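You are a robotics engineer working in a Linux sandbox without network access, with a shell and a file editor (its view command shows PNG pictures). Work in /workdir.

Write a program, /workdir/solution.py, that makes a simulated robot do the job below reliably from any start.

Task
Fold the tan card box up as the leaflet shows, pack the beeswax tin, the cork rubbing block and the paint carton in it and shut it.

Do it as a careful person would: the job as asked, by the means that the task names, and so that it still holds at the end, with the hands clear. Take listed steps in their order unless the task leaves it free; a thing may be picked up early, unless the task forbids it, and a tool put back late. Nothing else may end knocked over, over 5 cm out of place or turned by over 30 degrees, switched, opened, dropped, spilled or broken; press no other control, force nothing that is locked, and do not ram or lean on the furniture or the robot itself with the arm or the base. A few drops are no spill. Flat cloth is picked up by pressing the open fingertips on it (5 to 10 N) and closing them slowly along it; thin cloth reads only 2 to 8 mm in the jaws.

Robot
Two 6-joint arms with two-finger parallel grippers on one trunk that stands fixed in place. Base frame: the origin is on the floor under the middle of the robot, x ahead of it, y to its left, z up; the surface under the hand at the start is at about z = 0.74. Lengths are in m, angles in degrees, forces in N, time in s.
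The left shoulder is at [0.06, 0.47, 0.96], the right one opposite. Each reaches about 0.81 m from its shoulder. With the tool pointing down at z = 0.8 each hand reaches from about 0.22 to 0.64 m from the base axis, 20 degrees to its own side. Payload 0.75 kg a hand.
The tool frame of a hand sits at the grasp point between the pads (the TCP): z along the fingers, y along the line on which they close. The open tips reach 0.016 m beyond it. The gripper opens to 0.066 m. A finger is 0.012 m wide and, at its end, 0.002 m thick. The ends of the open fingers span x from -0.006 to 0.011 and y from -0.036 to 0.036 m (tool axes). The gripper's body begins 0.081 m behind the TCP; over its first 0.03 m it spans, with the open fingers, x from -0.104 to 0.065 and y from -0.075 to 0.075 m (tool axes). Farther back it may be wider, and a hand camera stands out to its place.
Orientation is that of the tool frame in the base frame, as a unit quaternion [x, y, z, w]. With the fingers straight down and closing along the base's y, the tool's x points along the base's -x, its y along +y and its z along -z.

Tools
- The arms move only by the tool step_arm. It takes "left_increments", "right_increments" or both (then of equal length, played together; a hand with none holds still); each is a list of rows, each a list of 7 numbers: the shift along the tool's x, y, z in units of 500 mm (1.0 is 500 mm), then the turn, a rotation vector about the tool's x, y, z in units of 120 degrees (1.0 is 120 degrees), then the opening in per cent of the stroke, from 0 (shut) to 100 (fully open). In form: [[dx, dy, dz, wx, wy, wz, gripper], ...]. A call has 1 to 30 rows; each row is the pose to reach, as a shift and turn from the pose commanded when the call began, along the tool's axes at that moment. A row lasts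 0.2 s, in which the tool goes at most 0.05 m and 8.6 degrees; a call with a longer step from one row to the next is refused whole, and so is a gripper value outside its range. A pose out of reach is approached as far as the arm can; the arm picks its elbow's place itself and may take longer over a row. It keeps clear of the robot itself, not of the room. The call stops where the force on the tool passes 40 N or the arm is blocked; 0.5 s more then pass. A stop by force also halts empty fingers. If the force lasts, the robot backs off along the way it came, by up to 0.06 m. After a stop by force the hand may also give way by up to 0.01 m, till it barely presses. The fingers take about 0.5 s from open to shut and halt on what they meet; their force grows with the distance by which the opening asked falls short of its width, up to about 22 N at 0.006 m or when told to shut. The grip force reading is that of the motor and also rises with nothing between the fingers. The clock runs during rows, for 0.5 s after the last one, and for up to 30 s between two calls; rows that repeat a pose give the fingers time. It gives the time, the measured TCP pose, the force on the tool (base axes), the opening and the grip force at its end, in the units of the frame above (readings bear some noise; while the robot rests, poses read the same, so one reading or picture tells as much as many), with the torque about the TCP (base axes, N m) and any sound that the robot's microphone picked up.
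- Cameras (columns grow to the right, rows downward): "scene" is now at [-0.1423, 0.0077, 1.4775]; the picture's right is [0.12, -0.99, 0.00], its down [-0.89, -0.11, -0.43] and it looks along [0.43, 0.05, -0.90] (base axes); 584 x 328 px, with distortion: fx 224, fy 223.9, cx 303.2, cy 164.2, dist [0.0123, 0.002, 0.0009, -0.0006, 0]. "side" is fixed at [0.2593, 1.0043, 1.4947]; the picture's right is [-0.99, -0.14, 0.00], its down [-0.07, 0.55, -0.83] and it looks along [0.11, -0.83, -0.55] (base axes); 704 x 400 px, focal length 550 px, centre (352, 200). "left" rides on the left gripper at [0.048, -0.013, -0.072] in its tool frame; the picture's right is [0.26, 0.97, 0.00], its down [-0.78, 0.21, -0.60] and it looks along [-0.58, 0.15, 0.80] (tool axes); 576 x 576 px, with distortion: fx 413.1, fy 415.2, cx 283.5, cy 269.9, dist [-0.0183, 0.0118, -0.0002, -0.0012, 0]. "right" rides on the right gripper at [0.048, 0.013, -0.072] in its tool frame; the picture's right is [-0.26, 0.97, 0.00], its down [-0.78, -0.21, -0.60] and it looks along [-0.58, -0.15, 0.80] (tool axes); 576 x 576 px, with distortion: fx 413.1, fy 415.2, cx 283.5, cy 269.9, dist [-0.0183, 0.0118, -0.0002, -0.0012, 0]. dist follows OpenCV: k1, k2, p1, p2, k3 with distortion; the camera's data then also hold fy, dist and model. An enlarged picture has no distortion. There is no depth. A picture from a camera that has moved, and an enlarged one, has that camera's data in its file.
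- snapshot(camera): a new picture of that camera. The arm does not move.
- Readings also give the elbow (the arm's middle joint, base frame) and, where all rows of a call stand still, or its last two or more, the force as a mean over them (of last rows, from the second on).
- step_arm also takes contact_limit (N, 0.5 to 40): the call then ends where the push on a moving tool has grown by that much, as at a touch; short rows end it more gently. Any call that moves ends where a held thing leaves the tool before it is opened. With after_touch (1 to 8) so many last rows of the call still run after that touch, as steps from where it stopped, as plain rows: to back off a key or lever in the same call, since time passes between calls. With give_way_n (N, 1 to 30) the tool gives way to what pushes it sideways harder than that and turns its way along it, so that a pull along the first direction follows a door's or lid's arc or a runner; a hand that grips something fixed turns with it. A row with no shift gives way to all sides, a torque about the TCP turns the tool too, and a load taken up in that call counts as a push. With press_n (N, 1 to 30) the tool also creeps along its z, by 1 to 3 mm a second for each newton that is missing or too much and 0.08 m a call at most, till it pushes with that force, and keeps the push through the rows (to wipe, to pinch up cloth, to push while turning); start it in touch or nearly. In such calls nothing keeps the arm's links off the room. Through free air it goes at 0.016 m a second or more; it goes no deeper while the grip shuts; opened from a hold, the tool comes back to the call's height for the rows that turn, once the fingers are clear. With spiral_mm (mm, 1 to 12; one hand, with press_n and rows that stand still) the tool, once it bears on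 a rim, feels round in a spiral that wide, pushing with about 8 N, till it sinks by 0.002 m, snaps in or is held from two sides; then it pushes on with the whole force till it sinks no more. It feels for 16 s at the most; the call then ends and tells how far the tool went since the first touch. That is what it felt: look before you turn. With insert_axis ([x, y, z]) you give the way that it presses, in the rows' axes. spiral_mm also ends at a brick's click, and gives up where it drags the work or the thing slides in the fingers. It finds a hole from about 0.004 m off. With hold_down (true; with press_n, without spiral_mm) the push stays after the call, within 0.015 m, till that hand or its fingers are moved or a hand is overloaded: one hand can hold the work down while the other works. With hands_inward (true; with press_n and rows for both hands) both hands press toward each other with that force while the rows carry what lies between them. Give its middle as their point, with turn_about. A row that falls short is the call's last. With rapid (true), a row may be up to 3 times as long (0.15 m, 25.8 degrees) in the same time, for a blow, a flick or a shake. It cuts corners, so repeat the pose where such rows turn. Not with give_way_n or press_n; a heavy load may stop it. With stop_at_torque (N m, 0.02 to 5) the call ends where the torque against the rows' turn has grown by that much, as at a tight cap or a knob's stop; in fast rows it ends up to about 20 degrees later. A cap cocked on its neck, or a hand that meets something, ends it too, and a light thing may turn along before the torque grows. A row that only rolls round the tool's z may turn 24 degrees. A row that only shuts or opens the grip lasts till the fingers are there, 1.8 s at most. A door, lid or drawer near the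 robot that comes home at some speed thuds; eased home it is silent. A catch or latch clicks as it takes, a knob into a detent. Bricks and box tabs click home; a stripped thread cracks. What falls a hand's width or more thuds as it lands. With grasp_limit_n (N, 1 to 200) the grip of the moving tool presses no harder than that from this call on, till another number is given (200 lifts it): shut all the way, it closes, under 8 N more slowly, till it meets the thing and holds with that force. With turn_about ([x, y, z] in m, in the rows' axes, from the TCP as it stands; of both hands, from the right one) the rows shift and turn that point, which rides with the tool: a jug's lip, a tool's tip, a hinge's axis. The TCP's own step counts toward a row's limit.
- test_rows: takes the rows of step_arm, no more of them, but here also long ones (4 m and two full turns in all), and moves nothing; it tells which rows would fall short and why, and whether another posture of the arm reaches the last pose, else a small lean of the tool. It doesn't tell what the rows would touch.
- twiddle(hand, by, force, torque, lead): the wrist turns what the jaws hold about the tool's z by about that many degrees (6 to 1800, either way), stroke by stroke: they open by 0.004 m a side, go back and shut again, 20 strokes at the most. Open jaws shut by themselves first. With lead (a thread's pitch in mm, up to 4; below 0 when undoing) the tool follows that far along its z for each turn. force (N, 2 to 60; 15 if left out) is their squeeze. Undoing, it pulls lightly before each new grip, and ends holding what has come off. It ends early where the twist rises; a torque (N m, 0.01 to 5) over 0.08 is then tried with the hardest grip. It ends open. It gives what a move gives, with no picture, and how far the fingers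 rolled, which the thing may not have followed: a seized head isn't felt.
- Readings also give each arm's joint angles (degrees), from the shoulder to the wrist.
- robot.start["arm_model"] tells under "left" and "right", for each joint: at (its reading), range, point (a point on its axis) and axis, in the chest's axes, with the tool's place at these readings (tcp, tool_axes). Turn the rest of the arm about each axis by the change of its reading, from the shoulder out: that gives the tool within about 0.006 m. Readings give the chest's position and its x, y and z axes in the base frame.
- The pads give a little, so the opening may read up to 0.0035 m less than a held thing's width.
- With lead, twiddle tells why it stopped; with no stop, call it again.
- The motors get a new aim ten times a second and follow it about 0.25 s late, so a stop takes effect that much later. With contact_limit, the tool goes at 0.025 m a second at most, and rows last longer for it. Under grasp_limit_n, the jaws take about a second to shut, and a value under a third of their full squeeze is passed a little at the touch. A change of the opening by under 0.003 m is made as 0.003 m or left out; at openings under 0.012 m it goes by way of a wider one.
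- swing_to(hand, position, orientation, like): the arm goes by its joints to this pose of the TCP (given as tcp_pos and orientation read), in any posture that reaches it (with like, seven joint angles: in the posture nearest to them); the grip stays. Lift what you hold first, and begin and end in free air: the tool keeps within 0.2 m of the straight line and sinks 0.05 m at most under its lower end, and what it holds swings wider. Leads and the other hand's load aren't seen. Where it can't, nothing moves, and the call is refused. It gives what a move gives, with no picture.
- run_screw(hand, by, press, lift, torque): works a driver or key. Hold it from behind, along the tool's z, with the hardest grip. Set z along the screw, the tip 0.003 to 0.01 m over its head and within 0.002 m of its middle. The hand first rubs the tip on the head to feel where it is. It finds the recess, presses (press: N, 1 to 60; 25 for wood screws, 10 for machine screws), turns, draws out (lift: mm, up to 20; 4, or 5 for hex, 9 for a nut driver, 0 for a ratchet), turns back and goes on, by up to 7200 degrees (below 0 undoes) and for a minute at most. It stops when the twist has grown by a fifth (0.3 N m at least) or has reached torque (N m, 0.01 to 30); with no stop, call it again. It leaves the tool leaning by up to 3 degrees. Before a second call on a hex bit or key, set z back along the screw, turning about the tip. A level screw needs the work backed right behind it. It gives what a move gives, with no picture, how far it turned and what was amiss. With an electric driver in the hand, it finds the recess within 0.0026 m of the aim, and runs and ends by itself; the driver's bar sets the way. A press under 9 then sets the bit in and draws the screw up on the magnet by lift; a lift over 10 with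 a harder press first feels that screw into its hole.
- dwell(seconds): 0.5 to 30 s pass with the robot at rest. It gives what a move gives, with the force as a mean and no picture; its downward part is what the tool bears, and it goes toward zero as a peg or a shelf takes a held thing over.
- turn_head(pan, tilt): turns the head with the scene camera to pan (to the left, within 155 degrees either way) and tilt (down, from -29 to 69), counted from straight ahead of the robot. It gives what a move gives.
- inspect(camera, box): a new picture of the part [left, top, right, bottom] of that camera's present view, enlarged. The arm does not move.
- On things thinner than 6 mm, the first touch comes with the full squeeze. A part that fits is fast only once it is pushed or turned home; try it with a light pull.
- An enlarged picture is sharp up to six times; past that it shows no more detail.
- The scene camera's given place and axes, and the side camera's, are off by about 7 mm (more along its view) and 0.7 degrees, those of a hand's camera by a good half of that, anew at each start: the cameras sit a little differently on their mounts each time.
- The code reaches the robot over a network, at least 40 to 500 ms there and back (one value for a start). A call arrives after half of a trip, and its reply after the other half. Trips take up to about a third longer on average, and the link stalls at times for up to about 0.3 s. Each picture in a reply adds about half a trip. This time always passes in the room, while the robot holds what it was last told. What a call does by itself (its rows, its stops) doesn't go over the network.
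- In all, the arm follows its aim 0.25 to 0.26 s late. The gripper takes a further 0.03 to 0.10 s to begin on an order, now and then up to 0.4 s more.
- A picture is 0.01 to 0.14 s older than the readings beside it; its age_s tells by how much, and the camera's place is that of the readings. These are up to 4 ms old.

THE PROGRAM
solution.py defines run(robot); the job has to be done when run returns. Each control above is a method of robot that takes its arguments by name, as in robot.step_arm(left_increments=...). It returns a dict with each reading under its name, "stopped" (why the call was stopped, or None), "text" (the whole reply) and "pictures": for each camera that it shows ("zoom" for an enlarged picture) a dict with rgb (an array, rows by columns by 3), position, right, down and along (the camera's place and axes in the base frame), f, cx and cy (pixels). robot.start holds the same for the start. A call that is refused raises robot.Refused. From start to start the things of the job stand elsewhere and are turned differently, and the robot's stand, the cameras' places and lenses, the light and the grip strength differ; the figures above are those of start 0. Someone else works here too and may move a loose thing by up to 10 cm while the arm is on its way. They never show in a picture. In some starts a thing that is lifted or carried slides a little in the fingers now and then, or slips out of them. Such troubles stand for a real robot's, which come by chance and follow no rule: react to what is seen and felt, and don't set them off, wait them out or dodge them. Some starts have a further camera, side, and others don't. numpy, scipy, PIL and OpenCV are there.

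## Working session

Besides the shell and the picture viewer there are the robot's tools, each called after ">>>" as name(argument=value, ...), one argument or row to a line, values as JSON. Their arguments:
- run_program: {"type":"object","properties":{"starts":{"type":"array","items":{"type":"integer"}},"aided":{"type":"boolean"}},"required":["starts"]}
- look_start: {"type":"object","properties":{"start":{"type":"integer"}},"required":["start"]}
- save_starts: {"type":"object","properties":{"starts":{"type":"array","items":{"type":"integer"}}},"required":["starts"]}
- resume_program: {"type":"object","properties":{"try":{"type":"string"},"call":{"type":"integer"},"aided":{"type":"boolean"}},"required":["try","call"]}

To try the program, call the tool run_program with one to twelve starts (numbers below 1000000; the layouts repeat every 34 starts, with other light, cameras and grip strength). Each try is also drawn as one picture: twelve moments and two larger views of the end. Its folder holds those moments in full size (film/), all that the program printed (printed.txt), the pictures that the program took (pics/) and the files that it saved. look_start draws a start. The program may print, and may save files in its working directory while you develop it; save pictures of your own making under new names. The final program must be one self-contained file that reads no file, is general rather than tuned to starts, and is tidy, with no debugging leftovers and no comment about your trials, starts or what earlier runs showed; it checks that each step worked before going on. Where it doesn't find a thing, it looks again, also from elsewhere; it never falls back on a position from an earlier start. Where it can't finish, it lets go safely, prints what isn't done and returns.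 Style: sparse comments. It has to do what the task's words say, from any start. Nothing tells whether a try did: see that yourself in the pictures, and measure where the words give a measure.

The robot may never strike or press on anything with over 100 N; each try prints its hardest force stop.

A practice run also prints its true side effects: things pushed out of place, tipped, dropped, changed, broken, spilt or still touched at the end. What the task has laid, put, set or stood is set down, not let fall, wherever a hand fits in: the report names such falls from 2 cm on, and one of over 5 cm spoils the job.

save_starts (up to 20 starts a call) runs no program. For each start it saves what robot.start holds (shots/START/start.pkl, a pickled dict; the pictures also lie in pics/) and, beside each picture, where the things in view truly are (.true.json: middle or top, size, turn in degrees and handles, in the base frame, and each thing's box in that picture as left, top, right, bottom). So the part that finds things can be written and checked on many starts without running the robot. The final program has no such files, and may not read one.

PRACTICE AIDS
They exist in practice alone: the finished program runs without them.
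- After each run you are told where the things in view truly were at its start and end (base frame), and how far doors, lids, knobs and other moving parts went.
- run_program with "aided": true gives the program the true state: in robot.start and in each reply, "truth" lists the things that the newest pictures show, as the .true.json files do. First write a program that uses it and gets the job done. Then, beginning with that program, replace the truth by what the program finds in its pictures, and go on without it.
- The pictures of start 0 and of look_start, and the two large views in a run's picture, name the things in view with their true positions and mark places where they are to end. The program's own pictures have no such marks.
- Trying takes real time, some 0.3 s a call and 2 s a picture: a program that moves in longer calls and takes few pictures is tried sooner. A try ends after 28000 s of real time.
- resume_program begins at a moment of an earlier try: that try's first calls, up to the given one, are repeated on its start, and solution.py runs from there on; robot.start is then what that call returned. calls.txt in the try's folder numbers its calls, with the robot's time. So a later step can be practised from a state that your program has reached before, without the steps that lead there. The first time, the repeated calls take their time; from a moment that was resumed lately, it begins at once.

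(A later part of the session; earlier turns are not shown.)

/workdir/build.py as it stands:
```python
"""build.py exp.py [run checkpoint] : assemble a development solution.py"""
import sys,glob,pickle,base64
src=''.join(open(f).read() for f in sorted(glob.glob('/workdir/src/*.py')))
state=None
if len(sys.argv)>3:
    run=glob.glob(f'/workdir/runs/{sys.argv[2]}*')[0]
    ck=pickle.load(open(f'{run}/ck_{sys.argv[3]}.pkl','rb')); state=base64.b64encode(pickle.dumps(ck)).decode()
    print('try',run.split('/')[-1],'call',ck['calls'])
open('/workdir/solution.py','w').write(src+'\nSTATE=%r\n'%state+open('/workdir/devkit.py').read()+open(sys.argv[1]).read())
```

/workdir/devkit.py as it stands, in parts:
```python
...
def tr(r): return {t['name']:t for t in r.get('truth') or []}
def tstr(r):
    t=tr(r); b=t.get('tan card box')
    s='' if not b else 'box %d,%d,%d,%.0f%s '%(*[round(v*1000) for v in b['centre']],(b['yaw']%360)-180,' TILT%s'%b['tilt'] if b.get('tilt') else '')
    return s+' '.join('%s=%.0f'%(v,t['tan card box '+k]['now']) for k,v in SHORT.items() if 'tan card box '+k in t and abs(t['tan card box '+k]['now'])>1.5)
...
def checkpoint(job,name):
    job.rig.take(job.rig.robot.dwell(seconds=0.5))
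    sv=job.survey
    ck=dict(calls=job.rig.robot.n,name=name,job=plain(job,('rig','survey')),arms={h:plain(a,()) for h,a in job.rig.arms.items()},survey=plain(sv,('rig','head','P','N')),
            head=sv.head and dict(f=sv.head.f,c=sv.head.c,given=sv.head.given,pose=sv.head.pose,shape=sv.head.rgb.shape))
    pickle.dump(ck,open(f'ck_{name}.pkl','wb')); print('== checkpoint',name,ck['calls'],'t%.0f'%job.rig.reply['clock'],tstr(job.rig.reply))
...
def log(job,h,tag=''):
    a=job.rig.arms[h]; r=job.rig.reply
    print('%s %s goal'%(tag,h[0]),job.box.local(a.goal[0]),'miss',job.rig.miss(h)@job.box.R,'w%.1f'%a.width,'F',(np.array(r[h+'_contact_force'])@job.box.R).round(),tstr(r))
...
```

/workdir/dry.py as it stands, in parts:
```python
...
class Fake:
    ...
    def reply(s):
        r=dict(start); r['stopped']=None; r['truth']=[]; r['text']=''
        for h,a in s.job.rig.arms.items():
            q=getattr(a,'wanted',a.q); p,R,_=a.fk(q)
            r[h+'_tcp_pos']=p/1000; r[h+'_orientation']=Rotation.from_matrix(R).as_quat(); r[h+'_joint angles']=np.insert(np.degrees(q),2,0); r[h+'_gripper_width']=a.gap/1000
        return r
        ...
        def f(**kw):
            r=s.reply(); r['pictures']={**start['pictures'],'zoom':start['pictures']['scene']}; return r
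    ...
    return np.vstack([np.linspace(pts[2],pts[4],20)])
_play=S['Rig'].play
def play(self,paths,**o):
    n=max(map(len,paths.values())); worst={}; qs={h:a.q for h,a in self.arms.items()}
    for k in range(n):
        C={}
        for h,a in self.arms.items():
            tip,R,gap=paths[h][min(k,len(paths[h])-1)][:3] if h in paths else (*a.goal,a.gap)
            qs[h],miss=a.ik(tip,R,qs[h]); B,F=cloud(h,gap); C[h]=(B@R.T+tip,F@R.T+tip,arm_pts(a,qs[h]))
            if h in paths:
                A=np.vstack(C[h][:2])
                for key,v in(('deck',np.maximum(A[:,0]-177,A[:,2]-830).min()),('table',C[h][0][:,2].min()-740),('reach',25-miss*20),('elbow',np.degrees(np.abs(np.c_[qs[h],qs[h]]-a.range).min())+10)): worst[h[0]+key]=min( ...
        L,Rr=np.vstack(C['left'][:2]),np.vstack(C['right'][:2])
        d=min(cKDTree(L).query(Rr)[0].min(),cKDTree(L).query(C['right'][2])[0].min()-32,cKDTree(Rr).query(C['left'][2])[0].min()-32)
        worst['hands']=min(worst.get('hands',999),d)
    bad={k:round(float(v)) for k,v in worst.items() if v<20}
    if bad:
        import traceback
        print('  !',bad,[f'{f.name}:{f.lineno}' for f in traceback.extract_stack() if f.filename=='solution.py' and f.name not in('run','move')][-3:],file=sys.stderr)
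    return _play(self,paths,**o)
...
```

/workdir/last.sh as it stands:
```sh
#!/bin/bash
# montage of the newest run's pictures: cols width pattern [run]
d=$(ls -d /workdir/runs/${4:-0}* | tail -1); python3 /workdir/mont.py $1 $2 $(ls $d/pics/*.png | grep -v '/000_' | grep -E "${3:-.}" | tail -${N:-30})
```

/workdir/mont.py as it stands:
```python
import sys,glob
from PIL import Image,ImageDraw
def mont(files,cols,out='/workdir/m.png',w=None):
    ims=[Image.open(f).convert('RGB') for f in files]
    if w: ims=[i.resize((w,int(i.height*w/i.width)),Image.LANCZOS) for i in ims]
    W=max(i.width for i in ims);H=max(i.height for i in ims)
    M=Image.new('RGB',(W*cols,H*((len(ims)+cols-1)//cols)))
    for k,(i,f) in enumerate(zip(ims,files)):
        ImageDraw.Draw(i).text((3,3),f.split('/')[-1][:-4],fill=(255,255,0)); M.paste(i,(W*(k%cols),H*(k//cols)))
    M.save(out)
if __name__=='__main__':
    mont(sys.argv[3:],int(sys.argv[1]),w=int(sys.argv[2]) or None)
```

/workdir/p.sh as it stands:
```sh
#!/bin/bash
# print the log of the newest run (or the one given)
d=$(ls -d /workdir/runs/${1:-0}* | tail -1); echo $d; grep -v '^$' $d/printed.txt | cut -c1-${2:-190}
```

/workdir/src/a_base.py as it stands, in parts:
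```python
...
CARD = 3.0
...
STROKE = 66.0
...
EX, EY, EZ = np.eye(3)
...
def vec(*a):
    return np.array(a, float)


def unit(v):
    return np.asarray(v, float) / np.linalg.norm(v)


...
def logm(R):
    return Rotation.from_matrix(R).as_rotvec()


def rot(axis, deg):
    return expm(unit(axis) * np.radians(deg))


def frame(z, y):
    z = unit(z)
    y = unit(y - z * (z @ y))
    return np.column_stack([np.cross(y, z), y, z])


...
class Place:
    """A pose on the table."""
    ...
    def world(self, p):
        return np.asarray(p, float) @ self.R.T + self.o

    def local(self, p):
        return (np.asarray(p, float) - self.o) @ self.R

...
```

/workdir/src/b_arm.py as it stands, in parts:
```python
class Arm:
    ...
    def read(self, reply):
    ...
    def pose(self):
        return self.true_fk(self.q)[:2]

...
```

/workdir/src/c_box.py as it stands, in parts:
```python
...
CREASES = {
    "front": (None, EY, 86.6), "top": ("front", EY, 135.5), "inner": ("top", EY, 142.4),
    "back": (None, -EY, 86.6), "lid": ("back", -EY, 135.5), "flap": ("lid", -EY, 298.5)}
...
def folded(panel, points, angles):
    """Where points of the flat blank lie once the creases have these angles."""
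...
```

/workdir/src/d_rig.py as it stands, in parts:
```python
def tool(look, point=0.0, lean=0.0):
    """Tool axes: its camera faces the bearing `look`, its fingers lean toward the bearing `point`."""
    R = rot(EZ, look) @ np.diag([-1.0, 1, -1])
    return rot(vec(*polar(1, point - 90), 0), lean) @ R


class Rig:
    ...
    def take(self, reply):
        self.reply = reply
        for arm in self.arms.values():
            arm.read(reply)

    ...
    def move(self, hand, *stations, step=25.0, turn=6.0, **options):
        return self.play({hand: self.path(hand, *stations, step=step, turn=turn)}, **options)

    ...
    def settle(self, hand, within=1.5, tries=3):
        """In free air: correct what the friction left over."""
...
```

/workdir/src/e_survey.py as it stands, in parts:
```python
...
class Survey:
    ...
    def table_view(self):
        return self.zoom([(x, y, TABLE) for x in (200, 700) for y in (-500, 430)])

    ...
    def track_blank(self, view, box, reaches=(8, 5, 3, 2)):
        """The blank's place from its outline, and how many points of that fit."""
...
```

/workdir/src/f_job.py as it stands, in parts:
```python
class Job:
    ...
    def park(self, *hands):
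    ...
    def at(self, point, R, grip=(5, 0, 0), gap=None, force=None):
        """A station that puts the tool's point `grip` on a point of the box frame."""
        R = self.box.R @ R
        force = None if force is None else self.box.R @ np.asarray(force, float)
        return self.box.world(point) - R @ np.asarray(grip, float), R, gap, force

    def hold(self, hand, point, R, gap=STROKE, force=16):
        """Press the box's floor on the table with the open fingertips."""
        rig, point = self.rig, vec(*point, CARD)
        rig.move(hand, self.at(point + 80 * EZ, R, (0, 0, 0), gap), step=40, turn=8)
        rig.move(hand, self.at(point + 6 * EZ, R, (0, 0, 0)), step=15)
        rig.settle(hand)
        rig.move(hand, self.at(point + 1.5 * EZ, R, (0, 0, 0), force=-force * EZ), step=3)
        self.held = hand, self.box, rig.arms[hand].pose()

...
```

```bash
cd /workdir && ./p.sh; ./last.sh 4 380 left
```

```text
/workdir/runs/024_start7
outer [-142.2   60.6    0. ] l goal [-109.9   65.     0.9] miss [0.6 0.6 2.2] w65.9 F [-4. 12. 14.] box 382,-2,741,1 
inner [-76.3  60.5   2.8] [-142.3   60.6    2.3] l goal [-109.8   65.     2. ] miss [0.5 0.6 0.6] w65.8 F [-7. 10. 19.] box 382,-2,741,1 
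level -1.5 [-75.9  60.7   2.6] [-141.8   60.5    0.6] l goal [-109.8   65.     0.9] miss [0.9 0.6 0.7] w65.6 F [ 1. -3. 20.] box 382,-2,741,1 
shut 9.9 [-78.1  60.6   2.9] [-137.6   60.5    0.8] l goal [-109.8   65.     0.9] miss [1.9 0.6 0.9] w59.5 F [-1.  4. 20.] box 383,-3,741,1 
a6 g59.3 ff10 l goal [-110.4   65.     3.8] miss [2.1 0.5 0.7] w56.6 F [-7. 10. 19.] box 384,-3,741,1 RS=6
a13 g59.0 ff9 l goal [-109.9   65.     6.7] miss [1.6 0.5 0.7] w56.3 F [-6.  9. 18.] box 384,-3,741,1 RS=13
a20 g58.6 ff0 l goal [-109.1   65.     9.5] miss [2.7 0.  0.5] w53.1 F [-5.  9. 18.] box 384,-3,741,1 
a27 g58.0 ff0 l goal [-107.9   65.    12.2] miss [ 3.3  0.1 -0.1] w49.4 F [-5. 10. 18.] box 383,-3,741,1 
a34 g57.3 ff0 l goal [-106.4   65.    14.7] miss [ 3.   0.2 -0.3] w49.1 F [-7. 10. 18.] box 383,-3,741,1 
a41 g56.5 ff0 l goal [-104.6   65.    17. ] miss [ 2.9 -0.  -0. ] w48.6 F [-7. 11. 19.] box 383,-3,741,1 
a48 g55.6 ff0 l goal [-102.6   65.    19.1] miss [ 2.7 -0.1 -0. ] w48.2 F [-9. 12. 21.] box 383,-3,741,1 
a55 g54.7 ff0 l goal [-100.3   65.    21. ] miss [2.4 0.1 0.2] w47.8 F [-10.  13.  21.] box 383,-3,741,1 
held l goal [-100.3   65.    21. ] miss [ 2.7 -0.3  0.2] w47.8 F [-6.  7. 21.] box 384,-3,741,1 
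off l goal [-125.3   65.    81. ] miss [ 0.4 -0.6  1.3] w65.8 F [  6. -11.  -3.] box 379,-1,742,1 
outer [ -1.8 191.4   0.5] l goal [  5.  158.3   0.9] miss [-1.8  0.2  2.5] w65.9 F [-0.  1. 15.] box 379,-1,742,1 
inner [ -1.7 125.3   3. ] [ -1.6 191.3   2.5] l goal [  5.  158.2   2.5] miss [-1.6  0.1  0.1] w65.3 F [-10.  11.  20.] box 379,-1,742,1 
level -1.2 [ -1.4 125.2   3.2] [ -1.2 191.2   1.5] l goal [  5.  158.2   1.3] miss [-1.3 -0.   1. ] w65.0 F [ 2. -1. 20.] box 379,-1,742,1 
shut 13.1 [ -1.2 127.8   3.2] [ -1.1 188.9   1.6] l goal [  5.  158.2   1.3] miss [-1.1  0.1  1.1] w61.1 F [-10.   8.  22.] box 379,-1,742,1 
a6 g61.0 ff19 l goal [  5.  158.    3.8] miss [-1.1  0.3  0.8] w60.8 F [-12.  12.  22.] box 379,-1,742,1 WT=4 IW=3
a12 g60.6 ff14 l goal [  5.  157.6   6.3] miss [-1.   0.9  0.6] w59.4 F [-10.  12.  20.] box 379,-1,742,1 WT=6 IW=6
a18 g60.2 ff13 l goal [  5.  156.9   8.7] miss [-0.9  0.9  0.8] w58.9 F [-11.  15.  23.] box 379,-1,742,1 WT=9 IW=9
a25 g59.6 ff12 l goal [  5. 156.  11.] miss [-0.7  0.8  1.2] w58.6 F [-12.  15.  23.] box 380,-2,742,1 WT=12 IW=12
a31 g58.9 ff0 l goal [  5.  154.8  13.3] miss [-0.1 -0.7 -0.1] w50.6 F [-11.  14.  22.] box 380,-4,741,1 
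a37 g58.1 ff0 l goal [  5.  153.4  15.4] miss [-0.  -0.1 -0.3] w50.4 F [-10.  14.  22.] box 380,-4,741,1 
a43 g57.2 ff0 l goal [  5.  151.8  17.3] miss [-0.   0.2 -0.2] w50.1 F [-11.  15.  21.] box 380,-4,741,1 
a50 g56.1 ff0 l goal [  5.  149.9  19. ] miss [0.4 0.2 0. ] w49.8 F [-13.  18.  23.] box 380,-4,741,1 
held l goal [  5.  149.9  19. ] miss [ 0.7 -0.3  0.2] w49.4 F [-8. 14. 24.] box 380,-4,741,1 
off l goal [  5.  174.9  79. ] miss [ 1.8 -1.8 -0.1] w65.9 F [  8. -10.  -2.] box 382,-10,742,1 
```

```bash
cd /workdir && python3 - <<'E'
s=open('src/f_job.py').read()
a=s.index("    def hold(self, hand")
s=s[:a]+'''    def spot(self, hand, grip=(5, 0, 0)):
        """Where a point of the tool is in the box frame."""
        p, R = self.rig.arms[hand].pose()
        return self.box.local(p + R @ np.asarray(grip, float))

    def hold(self, hand, point, R, gap=45, force=18):
        """Press the box's floor on the table with the open fingertips."""
        rig, point = self.rig, vec(*point, CARD)
        rig.move(hand, self.at(point + 80 * EZ, R, (0, 0, 0), gap), step=40, turn=8)
        rig.move(hand, self.at(point + 6 * EZ, R, (0, 0, 0)), step=15)
        rig.settle(hand)
        rig.move(hand, self.at(point - EZ, R, (0, 0, 0), force=-force * EZ), step=3)
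        self.held = hand, self.box, rig.arms[hand].pose()

    def brace(self, push=(0, 0, 0), force=18):
        """Let the holding hand meet a push that is about to come."""
        hand = self.held[0]
        tip, R = self.rig.arms[hand].pose()
        self.rig.move(hand, (tip - EZ, None, None, -self.box.R @ np.asarray(push, float) - force * EZ))

    def let_go(self, hand, height=70):
        tip = self.rig.arms[hand].pose()[0]
        self.rig.move(hand, (tip + 5 * EZ,), (tip + height * EZ,))

    def follow(self):
        """The box goes with the fingertips that hold it."""
        hand, box, (p0, R0) = self.held
        p, R = self.rig.arms[hand].pose()
        turn = np.degrees(logm(R @ R0.T)[2])
        self.box = Place(*(p + rot(EZ, turn) @ (box.o - p0))[:2], box.yaw + turn)

    def drag(self, place, force=14):
        hand, box, (p, R) = self.held
        goal = place.world(box.local(p)) - 1.5 * EZ, place.R @ box.R.T @ R, None
        self.rig.move(hand, (None, None, None, -force * EZ), (*goal, -force * EZ), step=12, turn=3)
        self.brace()
        self.follow()

    def relocate(self):
        box, count = self.survey.track_blank(self.survey.table_view(), self.box, (12, 8, 5, 3, 2))
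        print('relocate', self.box, box, count, tstr(self.rig.reply))
        self.box = box
        self.held = self.held[0], box, self.rig.arms[self.held[0]].pose()

    def pry(self, hand, panel, edge, upright, angle, press=20, shove=6):
        """One fingertip stands beside the crease while the other drags the panel's edge up."""
        rig, arm, out = self.rig, self.rig.arms[hand], CREASES[panel][1]
        edge, half = vec(*edge, 0), vec(0, np.sign(upright[:, 1] @ out) / 2, 0)
        outer, inner = 5 * EX + STROKE * half, 5 * EX - STROKE * half

        def leaned(angle):
            return rot(np.cross(out, EZ), angle) @ upright

        spot = edge + 2.5 * out
        rig.move(hand, self.at(spot + 60 * EZ, leaned(-4.5), outer, STROKE), step=40, turn=8)
        rig.move(hand, self.at(spot + 6 * EZ, leaned(-4.5), outer), step=15)
        rig.settle(hand)
        rig.move(hand, self.at(spot - 2 * EZ, leaned(-4.5), outer, force=-5 * EZ), step=3)
        table = self.spot(hand, outer)[2]
        log(self, hand, 'outer %s' % self.spot(hand, outer))
        foot = spot - STROKE * out + (table + CARD - 1) * EZ
        rig.move(hand, self.at(foot, leaned(-2.6), inner, force=-press * EZ))
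        push = -press * EZ - shove * out
        rig.move(hand, *[(None, None, 56, -press * EZ)] * 3, (None, None, 56, push))
        width = arm.width
        log(self, hand, 'shut ff%.0f %s %s' % (rig.reply[hand + '_finger_force'], self.spot(hand, 5 * EX - width * half), self.spot(hand, 5 * EX + width * half)))
        foot += (STROKE - width - 3.5) * out
        path = []
        for a in np.linspace(0, angle, 9)[1:]:
            span = folded(panel, edge, {panel: a}) - foot * (1, 1, 0) - CARD * EZ
            gap, lean = np.linalg.norm(span), np.degrees(np.arctan2(span[2], span @ out))
            path.append(self.at(foot, leaned(lean), 5 * EX - gap * half, gap - 8, push))
        rig.move(hand, *path)
        log(self, hand, 'up g%.1f ff%.0f' % (gap, rig.reply[hand + '_finger_force']))
        rig.take(rig.robot.dwell(seconds=6))
        caught = rig.reply[hand + "_finger_force"] > 3
        tip = arm.pose()[0]
        rig.move(hand, (tip + 2 * EZ, None, STROKE), (tip + self.box.R @ (6 * EZ + 4 * out),),
                 (tip + self.box.R @ (25 * out + 45 * EZ), self.box.R @ leaned(10)))
        self.follow()
        log(self, hand, 'off %s' % self.box)
        return caught

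    def raise_side(self, name, over=150):
        rig, out = self.rig, CREASES[name][1]
        s, y = out[0], 60
        upright, grip = tool(90, -90, 15), (0, -33 * s, 0)
        self.brace(-4 * out)
        for _ in range(3):
            if self.pry("left", name, (140.3 * s, y), tool(90), 48):
                break

        def station(angle, force=0, off=0):
            lean = 16 if s > 0 else np.interp(angle, (25, 60), (6, 16))
            pad = rot(EY, s * (lean + 6)) @ EZ
            if angle < 84 - lean:
                point = folded(name, (140.3 * s, y, -off), {name: angle}) - np.interp(angle, (12, 30), (9, 12)) * pad + off * out
            else:
                point = folded(name, (128.3 * s, y, -off), {name: angle})
            push = rot(EY, -s * angle) @ (EZ - out * (angle < 45)) * force
            return self.at(point, rot(EY, s * lean) @ upright, grip, force=push)

        tip, R, _, _ = station(18, off=4)
        rig.move("left", (tip + 45 * EZ, R), (tip, R))
        rig.settle("left")
        log(self, "left", 'under')
        for a in (30, 50, 70, 90, 110, 130, 150):
            rig.move("left", *[station(b, 4) for b in (a - 10, a)])
            log(self, "left", 'a%d' % a)
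        rig.take(rig.robot.dwell(seconds=10))
        log(self, "left", 'held')
        rig.move("left", *[station(a, off=3) for a in np.linspace(over - 10, 72, 8)])
        log(self, "left", 'back')
        self.let_go("left", 40)
        self.brace()
        self.follow()
'''
open('src/f_job.py','w').write(s)
E
cat > exp.py <<'E'
def experiment(job,at):
    rig=job.rig
    job.hold('right',(0,-25),tool(-90,90,30)); log(job,'right')
    job.drag(Place(376,10,0)); log(job,'right')
    job.relocate(); checkpoint(job,'A')
    job.raise_side('near side'); log(job,'left'); job.park('left')
    job.relocate(); checkpoint(job,'B')
    job.raise_side('far side'); job.park('left'); job.relocate(); checkpoint(job,'sides')
E
python3 build.py exp.py 019 cal && python3 dry.py 7
```

```text
try 019_start7 call 32
dry ok, 53 lines  ! {'ldeck': 5} ['experiment:736', 'raise_side:637', 'pry:603']
  ! {'ldeck': 5} ['experiment:736', 'raise_side:637', 'pry:605']
  ! {'ldeck': 8} ['experiment:736', 'raise_side:637', 'pry:609']
  ! {'ldeck': 8} ['experiment:736', 'raise_side:637', 'pry:611']
  ! {'ldeck': 18, 'hands': 19} ['experiment:736', 'raise_side:637', 'pry:620']
  ! {'hands': 17} ['experiment:736', 'raise_side:637', 'pry:625']
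  ! {'ldeck': 5} ['experiment:736', 'raise_side:637', 'pry:603']
  ! {'ldeck': 5} ['experiment:736', 'raise_side:637', 'pry:605']
  ! {'ldeck': 8} ['experiment:736', 'raise_side:637', 'pry:609']
  ! {'ldeck': 8} ['experiment:736', 'raise_side:637', 'pry:611']
  ! {'ldeck': 18, 'hands': 19} ['experiment:736', 'raise_side:637', 'pry:620']
  ! {'hands': 17} ['experiment:736', 'raise_side:637', 'pry:625']
  ! {'ldeck': 5} ['experiment:736', 'raise_side:637', 'pry:603']
  ! {'ldeck': 5} ['experiment:736', 'raise_side:637', 'pry:605']
  ! {'ldeck': 8} ['experiment:736', 'raise_side:637', 'pry:609']
  ! {'ldeck': 8} ['experiment:736', 'raise_side:637', 'pry:611']
  ! {'ldeck': 18, 'hands': 19} ['experiment:736', 'raise_side:637', 'pry:620']
  ! {'hands': 17} ['experiment:736', 'raise_side:637', 'pry:625']
  ! {'ldeck': 4} ['experiment:736', 'raise_side:651']
  ! {'ldeck': 9} ['experiment:736', 'raise_side:655']
  ! {'ldeck': 13} ['experiment:736', 'raise_side:655']
  ! {'ldeck': 19} ['experiment:736', 'raise_side:655']
  ! {'lelbow': 17} ['experiment:738', 'raise_side:637', 'pry:602']
  ! {'lelbow': 13} ['experiment:738', 'raise_side:637', 'pry:603']
  ! {'lreach': 6, 'lelbow': 12} ['experiment:738', 'raise_side:637', 'pry:605']
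  ! {'lelbow': 14} ['experiment:738', 'raise_side:637', 'pry:609']
  ! {'lelbow': 14} ['experiment:738', 'raise_side:637', 'pry:611']
  ! {'lelbow': 18, 'hands': 11} ['experiment:738', 'raise_side:637', 'pry:620']
  ! {'lelbow': 18, 'hands': 12} ['experiment:738', 'raise_side:637', 'pry:625']
  ! {'lelbow': 17} ['experiment:738', 'raise_side:637', 'pry:602']
  ! {'lelbow': 13} ['experiment:738', 'raise_side:637', 'pry:603']
  ! {'lreach': 6, 'lelbow': 12} ['experiment:738', 'raise_side:637', 'pry:605']
  ! {'lelbow': 14} ['experiment:738', 'raise_side:637', 'pry:609']
  ! {'lelbow': 14} ['experiment:738', 'raise_side:637', 'pry:611']
  ! {'lelbow': 18, 'hands': 11} ['experiment:738', 'raise_side:637', 'pry:620']
  ! {'lelbow': 18, 'hands': 12} ['experiment:738', 'raise_side:637', 'pry:625']
  ! {'lelbow': 17} ['experiment:738', 'raise_side:637', 'pry:602']
  ! {'lelbow': 13} ['experiment:738', 'raise_side:637', 'pry:603']
  ! {'lreach': 6, 'lelbow': 12} ['experiment:738', 'raise_side:637', 'pry:605']
  ! {'lelbow': 14} ['experiment:738', 'raise_side:637', 'pry:609']
  ! {'lelbow': 14} ['experiment:738', 'raise_side:637', 'pry:611']
  ! {'lelbow': 18, 'hands': 11} ['experiment:738', 'raise_side:637', 'pry:620']
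  ! {'lelbow': 18, 'hands': 12} ['experiment:738', 'raise_side:637', 'pry:625']
  ! {'lelbow': 12} ['experiment:738', 'raise_side:651']
  ! {'lelbow': 15} ['experiment:738', 'raise_side:655']
  ! {'lelbow': 19} ['experiment:738', 'raise_side:655']
```

```bash
cd /workdir && python3 - <<'E'
s=open('dry.py').read()
s=s.replace("r[h+'_gripper_width']=a.gap/1000","r[h+'_gripper_width']=(a.gap+(5 if 40<a.gap<60 and a.gap!=45 else 0))/1000; r[h+'_finger_force']=10.*(a.gap<60)")
s=s.replace("if v<20}","if v<15}")
s=s.replace("        print('  !',bad,[f'{f.name}:{f.lineno}' for f in traceback.extract_stack() if f.filename=='solution.py' and f.name not in('run','move')][-3:],file=sys.stderr)",
"        key=' '.join([f'{f.name}:{f.lineno}' for f in traceback.extract_stack() if f.filename=='solution.py' and f.name not in('run','move')][-3:])\n        for k,v in bad.items(): BAD.setdefault(key,{})[k]=min(v,BAD.get(key,{}).get(k,99))")
s=s.replace("_play=S['Rig'].play","BAD={}\n_play=S['Rig'].play")
s+="\nfor k,v in BAD.items(): print(' !',v,k)\n"
open('dry.py','w').write(s)
E
cat > exp.py <<'E'
def experiment(job,at):
    rig=job.rig
    job.hold('right',(0,-25),tool(-90,90,30)); log(job,'right')
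    job.drag(Place(382,30,0)); log(job,'right')
    job.relocate(); checkpoint(job,'A')
    job.raise_side('near side'); log(job,'left'); job.park('left')
    job.relocate(); job.drag(Place(335,20,0)); log(job,'right'); job.relocate(); checkpoint(job,'B')
    job.raise_side('far side'); job.park('left'); job.relocate(); checkpoint(job,'sides')
E
python3 build.py exp.py 019 cal && python3 dry.py 7
```

```text
try 019_start7 call 32
   ~~~~~~~~~~~~~~^^^^^^^^^^^^
  File "solution.py", line 637, in raise_side
    if self.pry("left", name, (140.3 * s, y), tool(90), 48):
       ~~~~~~~~^^^^^^^^^^^^^^^^^^^^^^^^^^^^^^^^^^^^^^^^^^^^
  File "solution.py", line 620, in pry
    rig.move(hand, *path)
    ~~~~~~~~^^^^^^^^^^^^^
  File "solution.py", line 350, in move
    return self.play({hand: self.path(hand, *stations, step=step, turn=turn)}, **options)
           ~~~~~~~~~^^^^^^^^^^^^^^^^^^^^^^^^^^^^^^^^^^^^^^^^^^^^^^^^^^^^^^^^^^^^^^^^^^^^^
  File "/workdir/dry.py", line 61, in play
    return _play(self,paths,**o)
  File "solution.py", line 344, in play
    aims = {h: self.arms[h].aims(path) for h, path in paths.items()}
               ~~~~~~~~~~~~~~~~~^^^^^^
  File "solution.py", line 152, in aims
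    raise Failed("the %s hand can't reach %s" % (self.name, tip.round()))
sol.Failed: the left hand can't reach [434.  85. 757.]
 ! {'ldeck': 11} experiment:736 raise_side:637 pry:603
 ! {'ldeck': 11} experiment:736 raise_side:637 pry:605
 ! {'ldeck': 13} experiment:736 raise_side:637 pry:609
 ! {'ldeck': 13} experiment:736 raise_side:637 pry:611
 ! {'ldeck': 9} experiment:736 raise_side:651
 ! {'ldeck': 15} experiment:736 raise_side:655
 ! {'lreach': -220, 'lelbow': 12, 'hands': 11} experiment:738 raise_side:637 pry:620
```

>>> resume_program(
  try="019_start7",
  call=32,
  aided=true,
)

```text
start 7: the program ran to its end; ended at 159 s after 56 calls; force stops 5, the hardest at 46 N; side effects: none; picture: runs/025_start7/film.png
truly, at the start (base frame, m): tan card box middle [0.382, -0.002, 0.741], turned -179.0 degrees; beeswax tin middle [0.594, -0.267, 0.75], turned 9.0 degrees; tan card box inside top [0.382, -0.004, 0.743], turned -179.0 degrees; cork rubbing block middle [0.614, -0.112, 0.75], turned 108.0 degrees; paint carton middle [0.589, 0.057, 0.75], turned -151.0 degrees; tan card box front wall middle [0.38, 0.109, 0.741], turned to -0.0 degrees (shut 90.0, open 0.0); tan card box wall top middle [0.38, 0.137, 0.741], turned to -0.0 degrees (shut 90.0, open 0.0); tan card box right front ear middle [0.264, 0.108, 0.741], turned to -0.0 degrees (shut 90.0, open 0.0); tan card box right side middle [0.266, -0.005, 0.741], turned to 0.0 degrees (shut 90.0, open 0.0); tan card box inner wall middle [0.379, 0.164, 0.741], turned to -0.0 degrees (shut 90.0, open 0.0); tan card box left front ear middle [0.496, 0.112, 0.741], turned to -0.0 degrees (shut 90.0, open 0.0); tan card box left side middle [0.499, 0.0, 0.741], turned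 to 0.0 degrees (shut 90.0, open 0.0); tan card box back wall middle [0.385, -0.114, 0.741], turned to -0.0 degrees (shut 90.0, open 0.0); tan card box right lid wing middle [0.281, -0.225, 0.741], turned to 0.0 degrees (shut 90.0, open 0.0); tan card box right back ear middle [0.269, -0.115, 0.741], turned to 0.0 degrees (shut 90.0, open 0.0); tan card box lid middle [0.387, -0.22, 0.741], turned to 0.0 degrees (shut 90.0, open 0.0)
truly, at the end (base frame, m): tan card box middle [0.407, 0.012, 0.742], turned 179.0 degrees; beeswax tin middle [0.594, -0.267, 0.75], turned 9.0 degrees; tan card box inside top [0.407, 0.011, 0.743], turned 179.0 degrees; cork rubbing block middle [0.614, -0.112, 0.75], turned 108.0 degrees; paint carton middle [0.591, 0.057, 0.75], turned -151.0 degrees; tan card box right side middle [0.294, 0.014, 0.755], turned to 32.4 degrees (shut 90.0, open 0.0); tan card box back wall middle [0.405, -0.099, 0.742], turned to -0.0 degrees (shut 90.0, open 0.0); tan card box right back ear middle [0.293, -0.096, 0.755], turned to 0.3 degrees (shut 90.0, open 0.0); tan card box front wall middle [0.409, 0.124, 0.742], turned to 0.3 degrees (shut 90.0, open 0.0); tan card box right front ear middle [0.296, 0.127, 0.755], turned to 0.0 degrees (shut 90.0, open 0.0); tan card box left side middle [0.523, 0.01, 0.742], turned to 0.3 degrees (shut 90.0, open 0.0); tan card box wall top middle [0.409, 0.152, 0.742], turned to -0.0 degrees (shut 90.0, open 0.0); tan card box left back ear middle [0.521, -0.1, 0.742], turned to 0.2 degrees (shut 90.0, open 0.0); tan card box inner wall middle [0.409, 0.179, 0.742], turned to -0.0 degrees (shut 90.0, open 0.0); tan card box lid middle [0.403, -0.205, 0.741], turned to 0.0 degrees (shut 90.0, open 0.0);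 tan card box right lid wing middle [0.297, -0.206, 0.742], turned to 0.4 degrees (shut 90.0, open 0.0)
truly, parts that move: tan card box front wall turns from 90 (shut) to 0 (open) degrees: -0 at the start, -0 to 0.4 on the way, 0.3 at the end; tan card box wall top turns from 90 (shut) to 0 (open) degrees: -0 at the start, -0 to -0 on the way, -0 at the end; tan card box right front ear turns from 90 (shut) to 0 (open) degrees: -0 at the start, -0 to -0 on the way, 0 at the end; tan card box right side turns from 90 (shut) to 0 (open) degrees: 0 at the start, 0 to 65.4 on the way, 32.4 at the end; tan card box inner wall turns from 90 (shut) to 0 (open) degrees: -0 at the start, -0 to -0 on the way, -0 at the end; tan card box left front ear turns from 90 (shut) to 0 (open) degrees: -0 at the start, -0 to -0 on the way, 0 at the end; tan card box left side turns from 90 (shut) to 0 (open) degrees: 0 at the start, 0 to 0.3 on the way, 0.3 at the end; tan card box back wall turns from 90 (shut) to 0 (open) degrees: -0 at the start, -0 to 0.1 on the way, -0 at the end
b.relocate(); checkpoint(job,'sides')
    ~~~~~~~~~~~~~~^^^^^^^^^^^^
  File "solution.py", line 637, in raise_side
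    if self.pry("left", name, (140.3 * s, y), tool(90), 48):
       ~~~~~~~~^^^^^^^^^^^^^^^^^^^^^^^^^^^^^^^^^^^^^^^^^^^^
  File "solution.py", line 602, in pry
    rig.move(hand, self.at(spot + 60 * EZ, leaned(-4.5), outer, STROKE), step=40, turn=8)
    ~~~~~~~~^^^^^^^^^^^^^^^^^^^^^^^^^^^^^^^^^^^^^^^^^^^^^^^^^^^^^^^^^^^^^^^^^^^^^^^^^^^^^
  File "solution.py", line 350, in move
    return self.play({hand: self.path(hand, *stations, step=step, turn=turn)}, **options)
           ~~~~~~~~~^^^^^^^^^^^^^^^^^^^^^^^^^^^^^^^^^^^^^^^^^^^^^^^^^^^^^^^^^^^^^^^^^^^^^
  File "solution.py", line 344, in play
    aims = {h: self.arms[h].aims(path) for h, path in paths.items()}
               ~~~~~~~~~~~~~~~~~^^^^^^
  File "solution.py", line 152, in aims
    raise Failed("the %s hand can't reach %s" % (self.name, tip.round()))
<run_path>.Failed: the left hand can't reach [493.  67. 803.]
```

```bash
cd /workdir && ./p.sh
```

```text
/workdir/runs/025_start7
 r goal [ -0. -25.   2.] miss [-0.5 -1.   1.3] w45.0 F [-1. -5. 27.] box 382,-2,741,1 
stopped: stopped in row 5 (right hand): the force on the tool passed its limit at 40 N (the reading
 r goal [ -0.5 -26.2   2.9] miss [-0.   0.2  0.6] w45.0 F [ 7.  6. 18.] box 388,24,741,0 
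relocate (391.2, 17.1, -0.3 deg) (390.7, 17.1, -0.0 deg) 389 box 388,24,741,0 
== checkpoint A 39 t67 box 388,24,741,0 
outer [-144.4   62.2    0.2] l goal [-109.9   65.     0.6] miss [-1.6  2.   2.1] w65.9 F [-5.  6. 15.] box 387,23,741,0 
shut ff16 [-79.4  61.9   2.8] [-140.7   62.     0.3] l goal [-109.8   65.     0.7] miss [-0.3  1.9  0.8] w61.4 F [-10.   5.  31.] box 387,23,741,1 
stopped: stopped in row 8 (left hand): the force on the tool passed its limit at 40 N (the readings
up g58.2 ff0 l goal [-107.3   65.3   18.5] miss [0. 0. 0.] w53.0 F [ 7. -6.  5.] box 387,23,741,0 RS=16
off (389.6, 16.8, 0.2 deg) l goal [-131.1   65.9   63.3] miss [ 0.3  1.2 -0.9] w65.9 F [  6. -10.  -4.] box 390,22,742,0 RS=16
outer [-140.8   62.     0.2] l goal [-109.9   65.     0.6] miss [1.9 1.9 2.5] w65.9 F [-6. 11. 17.] box 390,22,742,0 RS=16
stopped: stopped in row 2 (left hand): the force on the tool passed its limit at 40 N (the readings
shut ff0 [-79.5  60.9   2.7] [-139.3   61.1    0. ] l goal [-109.4   66.     1.4] miss [0. 0. 0.] w59.8 F [ 0. -2.  1.] box 389,22,741,0 RS=16
up g56.9 ff3 l goal [-102.4   65.    19.1] miss [ 2.4 -0.4  0.2] w49.6 F [-18.  12.  26.] box 391,20,741,1 RS=58
stopped: stopped in row 2 (left hand): the force on the tool passed its limit at 44 N (the readings
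off (390.1, 17.1, 0.1 deg) l goal [-102.1   62.8   23.9] miss [0. 0. 0.] w61.8 F [ 2. -3. -2.] box 395,18,741,0 RS=31
outer [-142.8   62.2    0.3] l goal [-109.9   65.     0.6] miss [0.  2.1 2.1] w65.9 F [-3.  5. 18.] box 395,18,742,0 RS=31
shut ff0 [-78.7  61.8   2.8] [-133.8   61.7    0.3] l goal [-109.8   65.     0.8] miss [3.5 1.7 0.8] w55.2 F [-9.  9. 25.] box 394,18,742,1 RS=31
up g53.2 ff0 l goal [-104.7   65.    19.2] miss [ 7.7  1.2 -0.3] w46.2 F [-14.  12.  28.] box 394,18,741,1 RS=65
stopped: stopped in row 2 (left hand): the force on the tool passed its limit at 46 N (the readings
off (390.2, 16.8, 0.1 deg) l goal [-102.5   63.9   25.2] miss [0. 0. 0.] w63.0 F [ 1. -2. -2.] box 400,14,741,0 RS=33
under l goal [-108.7   60.     5. ] miss [ 0.8  1.1 -0.3] w65.9 F [ 1.  3. 17.] box 402,13,742,0 RS=32
a30 l goal [-99.   60.   17.2] miss [ 8.6  3.6 -1.1] w65.9 F [-1.  2. -6.] box 402,13,742,0 RS=32
a50 l goal [-87.9  60.   34.1] miss [ 7.3 -0.2  2.5] w65.9 F [ 5. -9. -4.] box 406,12,742,-1 RS=32
a70 l goal [-73.8  60.   44.7] miss [7.  2.5 0.6] w65.9 F [-2.  2. -7.] box 407,12,742,-1 RS=32
a90 l goal [-61.3  60.   47.4] miss [ 6.4  3.6 -1.6] w65.9 F [-5.  7.  1.] box 407,12,742,-1 RS=32
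a110 l goal [-48.6  60.   45.7] miss [ 4.9  4.3 -3.2] w65.9 F [-6.  8.  2.] box 407,12,742,-1 RS=32
a130 l goal [-37.3  60.   39.8] miss [ 2.6  5.4 -5.1] w65.9 F [-7.  7.  3.] box 407,12,742,-1 RS=32
a150 l goal [-28.7  60.   30.3] miss [ 1.2  4.6 -6. ] w65.9 F [-7.  7.  3.] box 407,12,742,-1 RS=32
held l goal [-28.7  60.   30.3] miss [ 3.3  3.1 -5.8] w65.9 F [-3.  3.  3.] box 407,12,742,-1 RS=32
back l goal [-75.4  60.   44.2] miss [ 2.8  1.2 -1.3] w65.9 F [  6. -10.  -5.] box 407,12,742,-1 RS=32
 l goal [-77.2  62.3  82.9] miss [ 1.4  1.1 -1.3] w65.9 F [-2.  2. -7.] box 407,12,742,-1 RS=32
relocate (394.2, 15.0, -0.4 deg) (408.9, 5.5, -1.4 deg) 297 box 407,12,742,-1 RS=32
 r goal [-21.9 -13.3  23.9] miss [ 8.8 -3.8  6.7] w45.0 F [-7. -7.  1.] box 407,12,742,-1 RS=32
relocate (358.4, 17.5, -1.2 deg) (380.4, 6.4, -2.4 deg) 73 box 407,12,742,-1 RS=32
== checkpoint B 87 t158 box 407,12,742,-1 RS=32
Traceback (most recent call last):
  File "solution.py", line 713, in run
    try: experiment(job,at)
         ~~~~~~~~~~^^^^^^^^
  File "solution.py", line 738, in experiment
    job.raise_side('far side'); job.park('left'); job.relocate(); checkpoint(job,'sides')
    ~~~~~~~~~~~~~~^^^^^^^^^^^^
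  File "solution.py", line 637, in raise_side
    if self.pry("left", name, (140.3 * s, y), tool(90), 48):
       ~~~~~~~~^^^^^^^^^^^^^^^^^^^^^^^^^^^^^^^^^^^^^^^^^^^^
  File "solution.py", line 602, in pry
    rig.move(hand, self.at(spot + 60 * EZ, leaned(-4.5), outer, STROKE), step=40, turn=8)
    ~~~~~~~~^^^^^^^^^^^^^^^^^^^^^^^^^^^^^^^^^^^^^^^^^^^^^^^^^^^^^^^^^^^^^^^^^^^^^^^^^^^^^
  File "solution.py", line 350, in move
    return self.play({hand: self.path(hand, *stations, step=step, turn=turn)}, **options)
           ~~~~~~~~~^^^^^^^^^^^^^^^^^^^^^^^^^^^^^^^^^^^^^^^^^^^^^^^^^^^^^^^^^^^^^^^^^^^^^
  File "solution.py", line 344, in play
    aims = {h: self.arms[h].aims(path) for h, path in paths.items()}
               ~~~~~~~~~~~~~~~~~^^^^^^
  File "solution.py", line 152, in aims
    raise Failed("the %s hand can't reach %s" % (self.name, tip.round()))
<run_path>.Failed: the left hand can't reach [493.  67. 803.]
```

```bash
cd /workdir && python3 - <<'E'
s=open('src/f_job.py').read()
s=s.replace("gap=45, force=18)","gap=45, force=13)").replace("push=(0, 0, 0), force=18)","push=(0, 0, 0), force=13)")
a=s.index("    def drag(self"); b=s.index("    def relocate")
s=s[:a]+'''    def drag(self, place, force=11):
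        hand, box, (p, R) = self.held
        goal = place.world(box.local(p))
        push = force * (0.45 * unit(goal - p) - EZ)
        self.rig.move(hand, (p - EZ, R, None, push), (goal - EZ, place.R @ box.R.T @ R, None, push), step=12, turn=3)
        log(self, hand, 'dragged')
        self.brace()
        self.follow()

'''+s[b:]
s=s.replace("press=20, shove=6","press=15, shove=6")
s=s.replace('''        rig.move(hand, (tip + 2 * EZ, None, STROKE), (tip + self.box.R @ (6 * EZ + 4 * out),),
''','''        rig.move(hand, (tip + 4 * EZ,), (tip + self.box.R @ (10 * EZ + 4 * out),), (tip + self.box.R @ (16 * EZ + 8 * out), None, STROKE),
''')
s=s.replace('''            if self.pry("left", name, (140.3 * s, y), tool(90), 48):
                break''','''            self.pry("left", name, (140.3 * s, y), tool(90), 42)
            log(self, "right")
            if self.angle(name) > 13:
                break''')
s=s.replace("tip, R, _, _ = station(18, off=4)","tip, R, _, _ = station(self.angle(name), off=4)")
s=s.replace("for a in (30, 50, 70, 90, 110, 130, 150):","for a in (35, 55, 70, 90, 110, 130, 150):")
open('src/f_job.py','w').write(s)
d=open('devkit.py').read()
d+='''
LONG={'far':'left','near':'right'}
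FULL={'front':'front wall','top':'wall top','inner':'inner wall','back':'back wall','lid':'lid','flap':'lid flap'}
def true_name(n):
    if n in FULL: return 'tan card box '+FULL[n]
    a,b=n.split(' ',1); return 'tan card box %s %s'%(LONG[a],'lid wing' if b=='wing' else b)
def true_angle(job,n): return tr(job.rig.robot.last).get(true_name(n),{}).get('now',20)
Job.angle=true_angle
'''
open('devkit.py','w').write(d)
E
sed -i 's/Place(335,20,0)/Place(338,35,0)/' exp.py
python3 build.py exp.py 019 cal && python3 dry.py 7
```

```text
try 019_start7 call 32
dry ok, 43 lines
 ! {'ldeck': 11} experiment:748 raise_side:639 pry:605
 ! {'ldeck': 11} experiment:748 raise_side:639 pry:607
 ! {'ldeck': 13} experiment:748 raise_side:639 pry:611
 ! {'ldeck': 13} experiment:748 raise_side:639 pry:613
 ! {'ldeck': 10} experiment:748 raise_side:655
 ! {'hands': 14} experiment:750 raise_side:639 pry:622
```

>>> resume_program(
  try="019_start7",
  call=32,
  aided=true,
)

```text
start 7: the program ran to its end; ended at 157 s after 60 calls; force stops 0; side effects: kit is still touched; kit left side is still touched; picture: runs/026_start7/film.png
truly, at the start (base frame, m): tan card box middle [0.382, -0.002, 0.741], turned -179.0 degrees; beeswax tin middle [0.594, -0.267, 0.75], turned 9.0 degrees; tan card box inside top [0.382, -0.004, 0.743], turned -179.0 degrees; cork rubbing block middle [0.614, -0.112, 0.75], turned 108.0 degrees; paint carton middle [0.589, 0.057, 0.75], turned -151.0 degrees; tan card box front wall middle [0.38, 0.109, 0.741], turned to -0.0 degrees (shut 90.0, open 0.0); tan card box wall top middle [0.38, 0.137, 0.741], turned to -0.0 degrees (shut 90.0, open 0.0); tan card box right front ear middle [0.264, 0.108, 0.741], turned to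 -0.0 degrees (shut 90.0, open 0.0); tan card box right side middle [0.266, -0.005, 0.741], turned to 0.0 degrees (shut 90.0, open 0.0); tan card box inner wall middle [0.379, 0.164, 0.741], turned to -0.0 degrees (shut 90.0, open 0.0); tan card box left front ear middle [0.496, 0.112, 0.741], turned to -0.0 degrees (shut 90.0, open 0.0); tan card box left side middle [0.499, 0.0, 0.741], turned to 0.0 degrees (shut 90.0, open 0.0); tan card box back wall middle [0.385, -0.114, 0.741], turned to -0.0 degrees (shut 90.0, open 0.0); tan card box right lid wing middle [0.281, -0.225, 0.741], turned to 0.0 degrees (shut 90.0, open 0.0); tan card box right back ear middle [0.269, -0.115, 0.741], turned to 0.0 degrees (shut 90.0, open 0.0); tan card box lid middle [0.387, -0.22, 0.741], turned to 0.0 degrees (shut 90.0, open 0.0)
truly, at the end (base frame, m): tan card box middle [0.342, 0.04, 0.741], turned -177.0 degrees; beeswax tin middle [0.594, -0.267, 0.75], turned 9.0 degrees; tan card box inside top [0.342, 0.039, 0.743], turned -177.0 degrees; cork rubbing block middle [0.614, -0.112, 0.75], turned 108.0 degrees; paint carton middle [0.589, 0.057, 0.75], turned -151.0 degrees; tan card box left front ear middle [0.452, 0.159, 0.746], turned to 0.2 degrees (shut 90.0, open 0.0); tan card box left side middle [0.458, 0.047, 0.746], turned to 10.7 degrees (shut 90.0, open 0.0); tan card box back wall middle [0.348, -0.071, 0.741], turned to 0.1 degrees (shut 90.0, open 0.0); tan card box right side middle [0.25, 0.035, 0.766], turned to 87.2 degrees (shut 90.0, open 0.0); tan card box right back ear middle [0.248, -0.075, 0.766], turned to -15.7 degrees (shut 90.0, open 0.0); tan card box front wall middle [0.336, 0.151, 0.742], turned to 0.3 degrees (shut 90.0, open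 0.0); tan card box wall top middle [0.335, 0.179, 0.742], turned to -0.0 degrees (shut 90.0, open 0.0); tan card box left back ear middle [0.464, -0.064, 0.746], turned to 0.3 degrees (shut 90.0, open 0.0); tan card box inner wall middle [0.333, 0.207, 0.742], turned to -0.0 degrees (shut 90.0, open 0.0); tan card box right front ear middle [0.236, 0.146, 0.766], turned to -15.7 degrees (shut 90.0, open 0.0); tan card box lid middle [0.354, -0.177, 0.742], turned to -0.0 degrees (shut 90.0, open 0.0)
truly, parts that move: tan card box front wall turns from 90 (shut) to 0 (open) degrees: -0 at the start, -0 to 0.3 on the way, 0.3 at the end; tan card box wall top turns from 90 (shut) to 0 (open) degrees: -0 at the start, -0 to -0 on the way, -0 at the end; tan card box right front ear turns from 90 (shut) to 0 (open) degrees: -0 at the start, -34.1 to -0 on the way, -15.7 at the end; tan card box right side turns from 90 (shut) to 0 (open) degrees: 0 at the start, 0 to 148.2 on the way, 87.2 at the end; tan card box inner wall turns from 90 (shut) to 0 (open) degrees: -0 at the start, -0 to -0 on the way, -0 at the end; tan card box left front ear turns from 90 (shut) to 0 (open) degrees: -0 at the start, -0 to 0.2 on the way, 0.2 at the end; tan card box left side turns from 90 (shut) to 0 (open) degrees: 0 at the start, 0 to 10.7 on the way, 10.7 at the end; tan card box back wall turns from 90 (shut) to 0 (open) degrees: -0 at the start, -0 to 0.1 on the way, 0.1 at the end
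(job,at)
         ~~~~~~~~~~^^^^^^^^
  File "solution.py", line 750, in experiment
    job.raise_side('far side'); job.park('left'); job.relocate(); checkpoint(job,'sides')
    ~~~~~~~~~~~~~~^^^^^^^^^^^^
  File "solution.py", line 639, in raise_side
    self.pry("left", name, (140.3 * s, y), tool(90), 42)
    ~~~~~~~~^^^^^^^^^^^^^^^^^^^^^^^^^^^^^^^^^^^^^^^^^^^^
  File "solution.py", line 622, in pry
    rig.move(hand, *path)
    ~~~~~~~~^^^^^^^^^^^^^
  File "solution.py", line 350, in move
    return self.play({hand: self.path(hand, *stations, step=step, turn=turn)}, **options)
           ~~~~~~~~~^^^^^^^^^^^^^^^^^^^^^^^^^^^^^^^^^^^^^^^^^^^^^^^^^^^^^^^^^^^^^^^^^^^^^
  File "solution.py", line 344, in play
    aims = {h: self.arms[h].aims(path) for h, path in paths.items()}
               ~~~~~~~~~~~~~~~~~^^^^^^
  File "solution.py", line 152, in aims
    raise Failed("the %s hand can't reach %s" % (self.name, tip.round()))
<run_path>.Failed: the left hand can't reach [454.  99. 757.]
```

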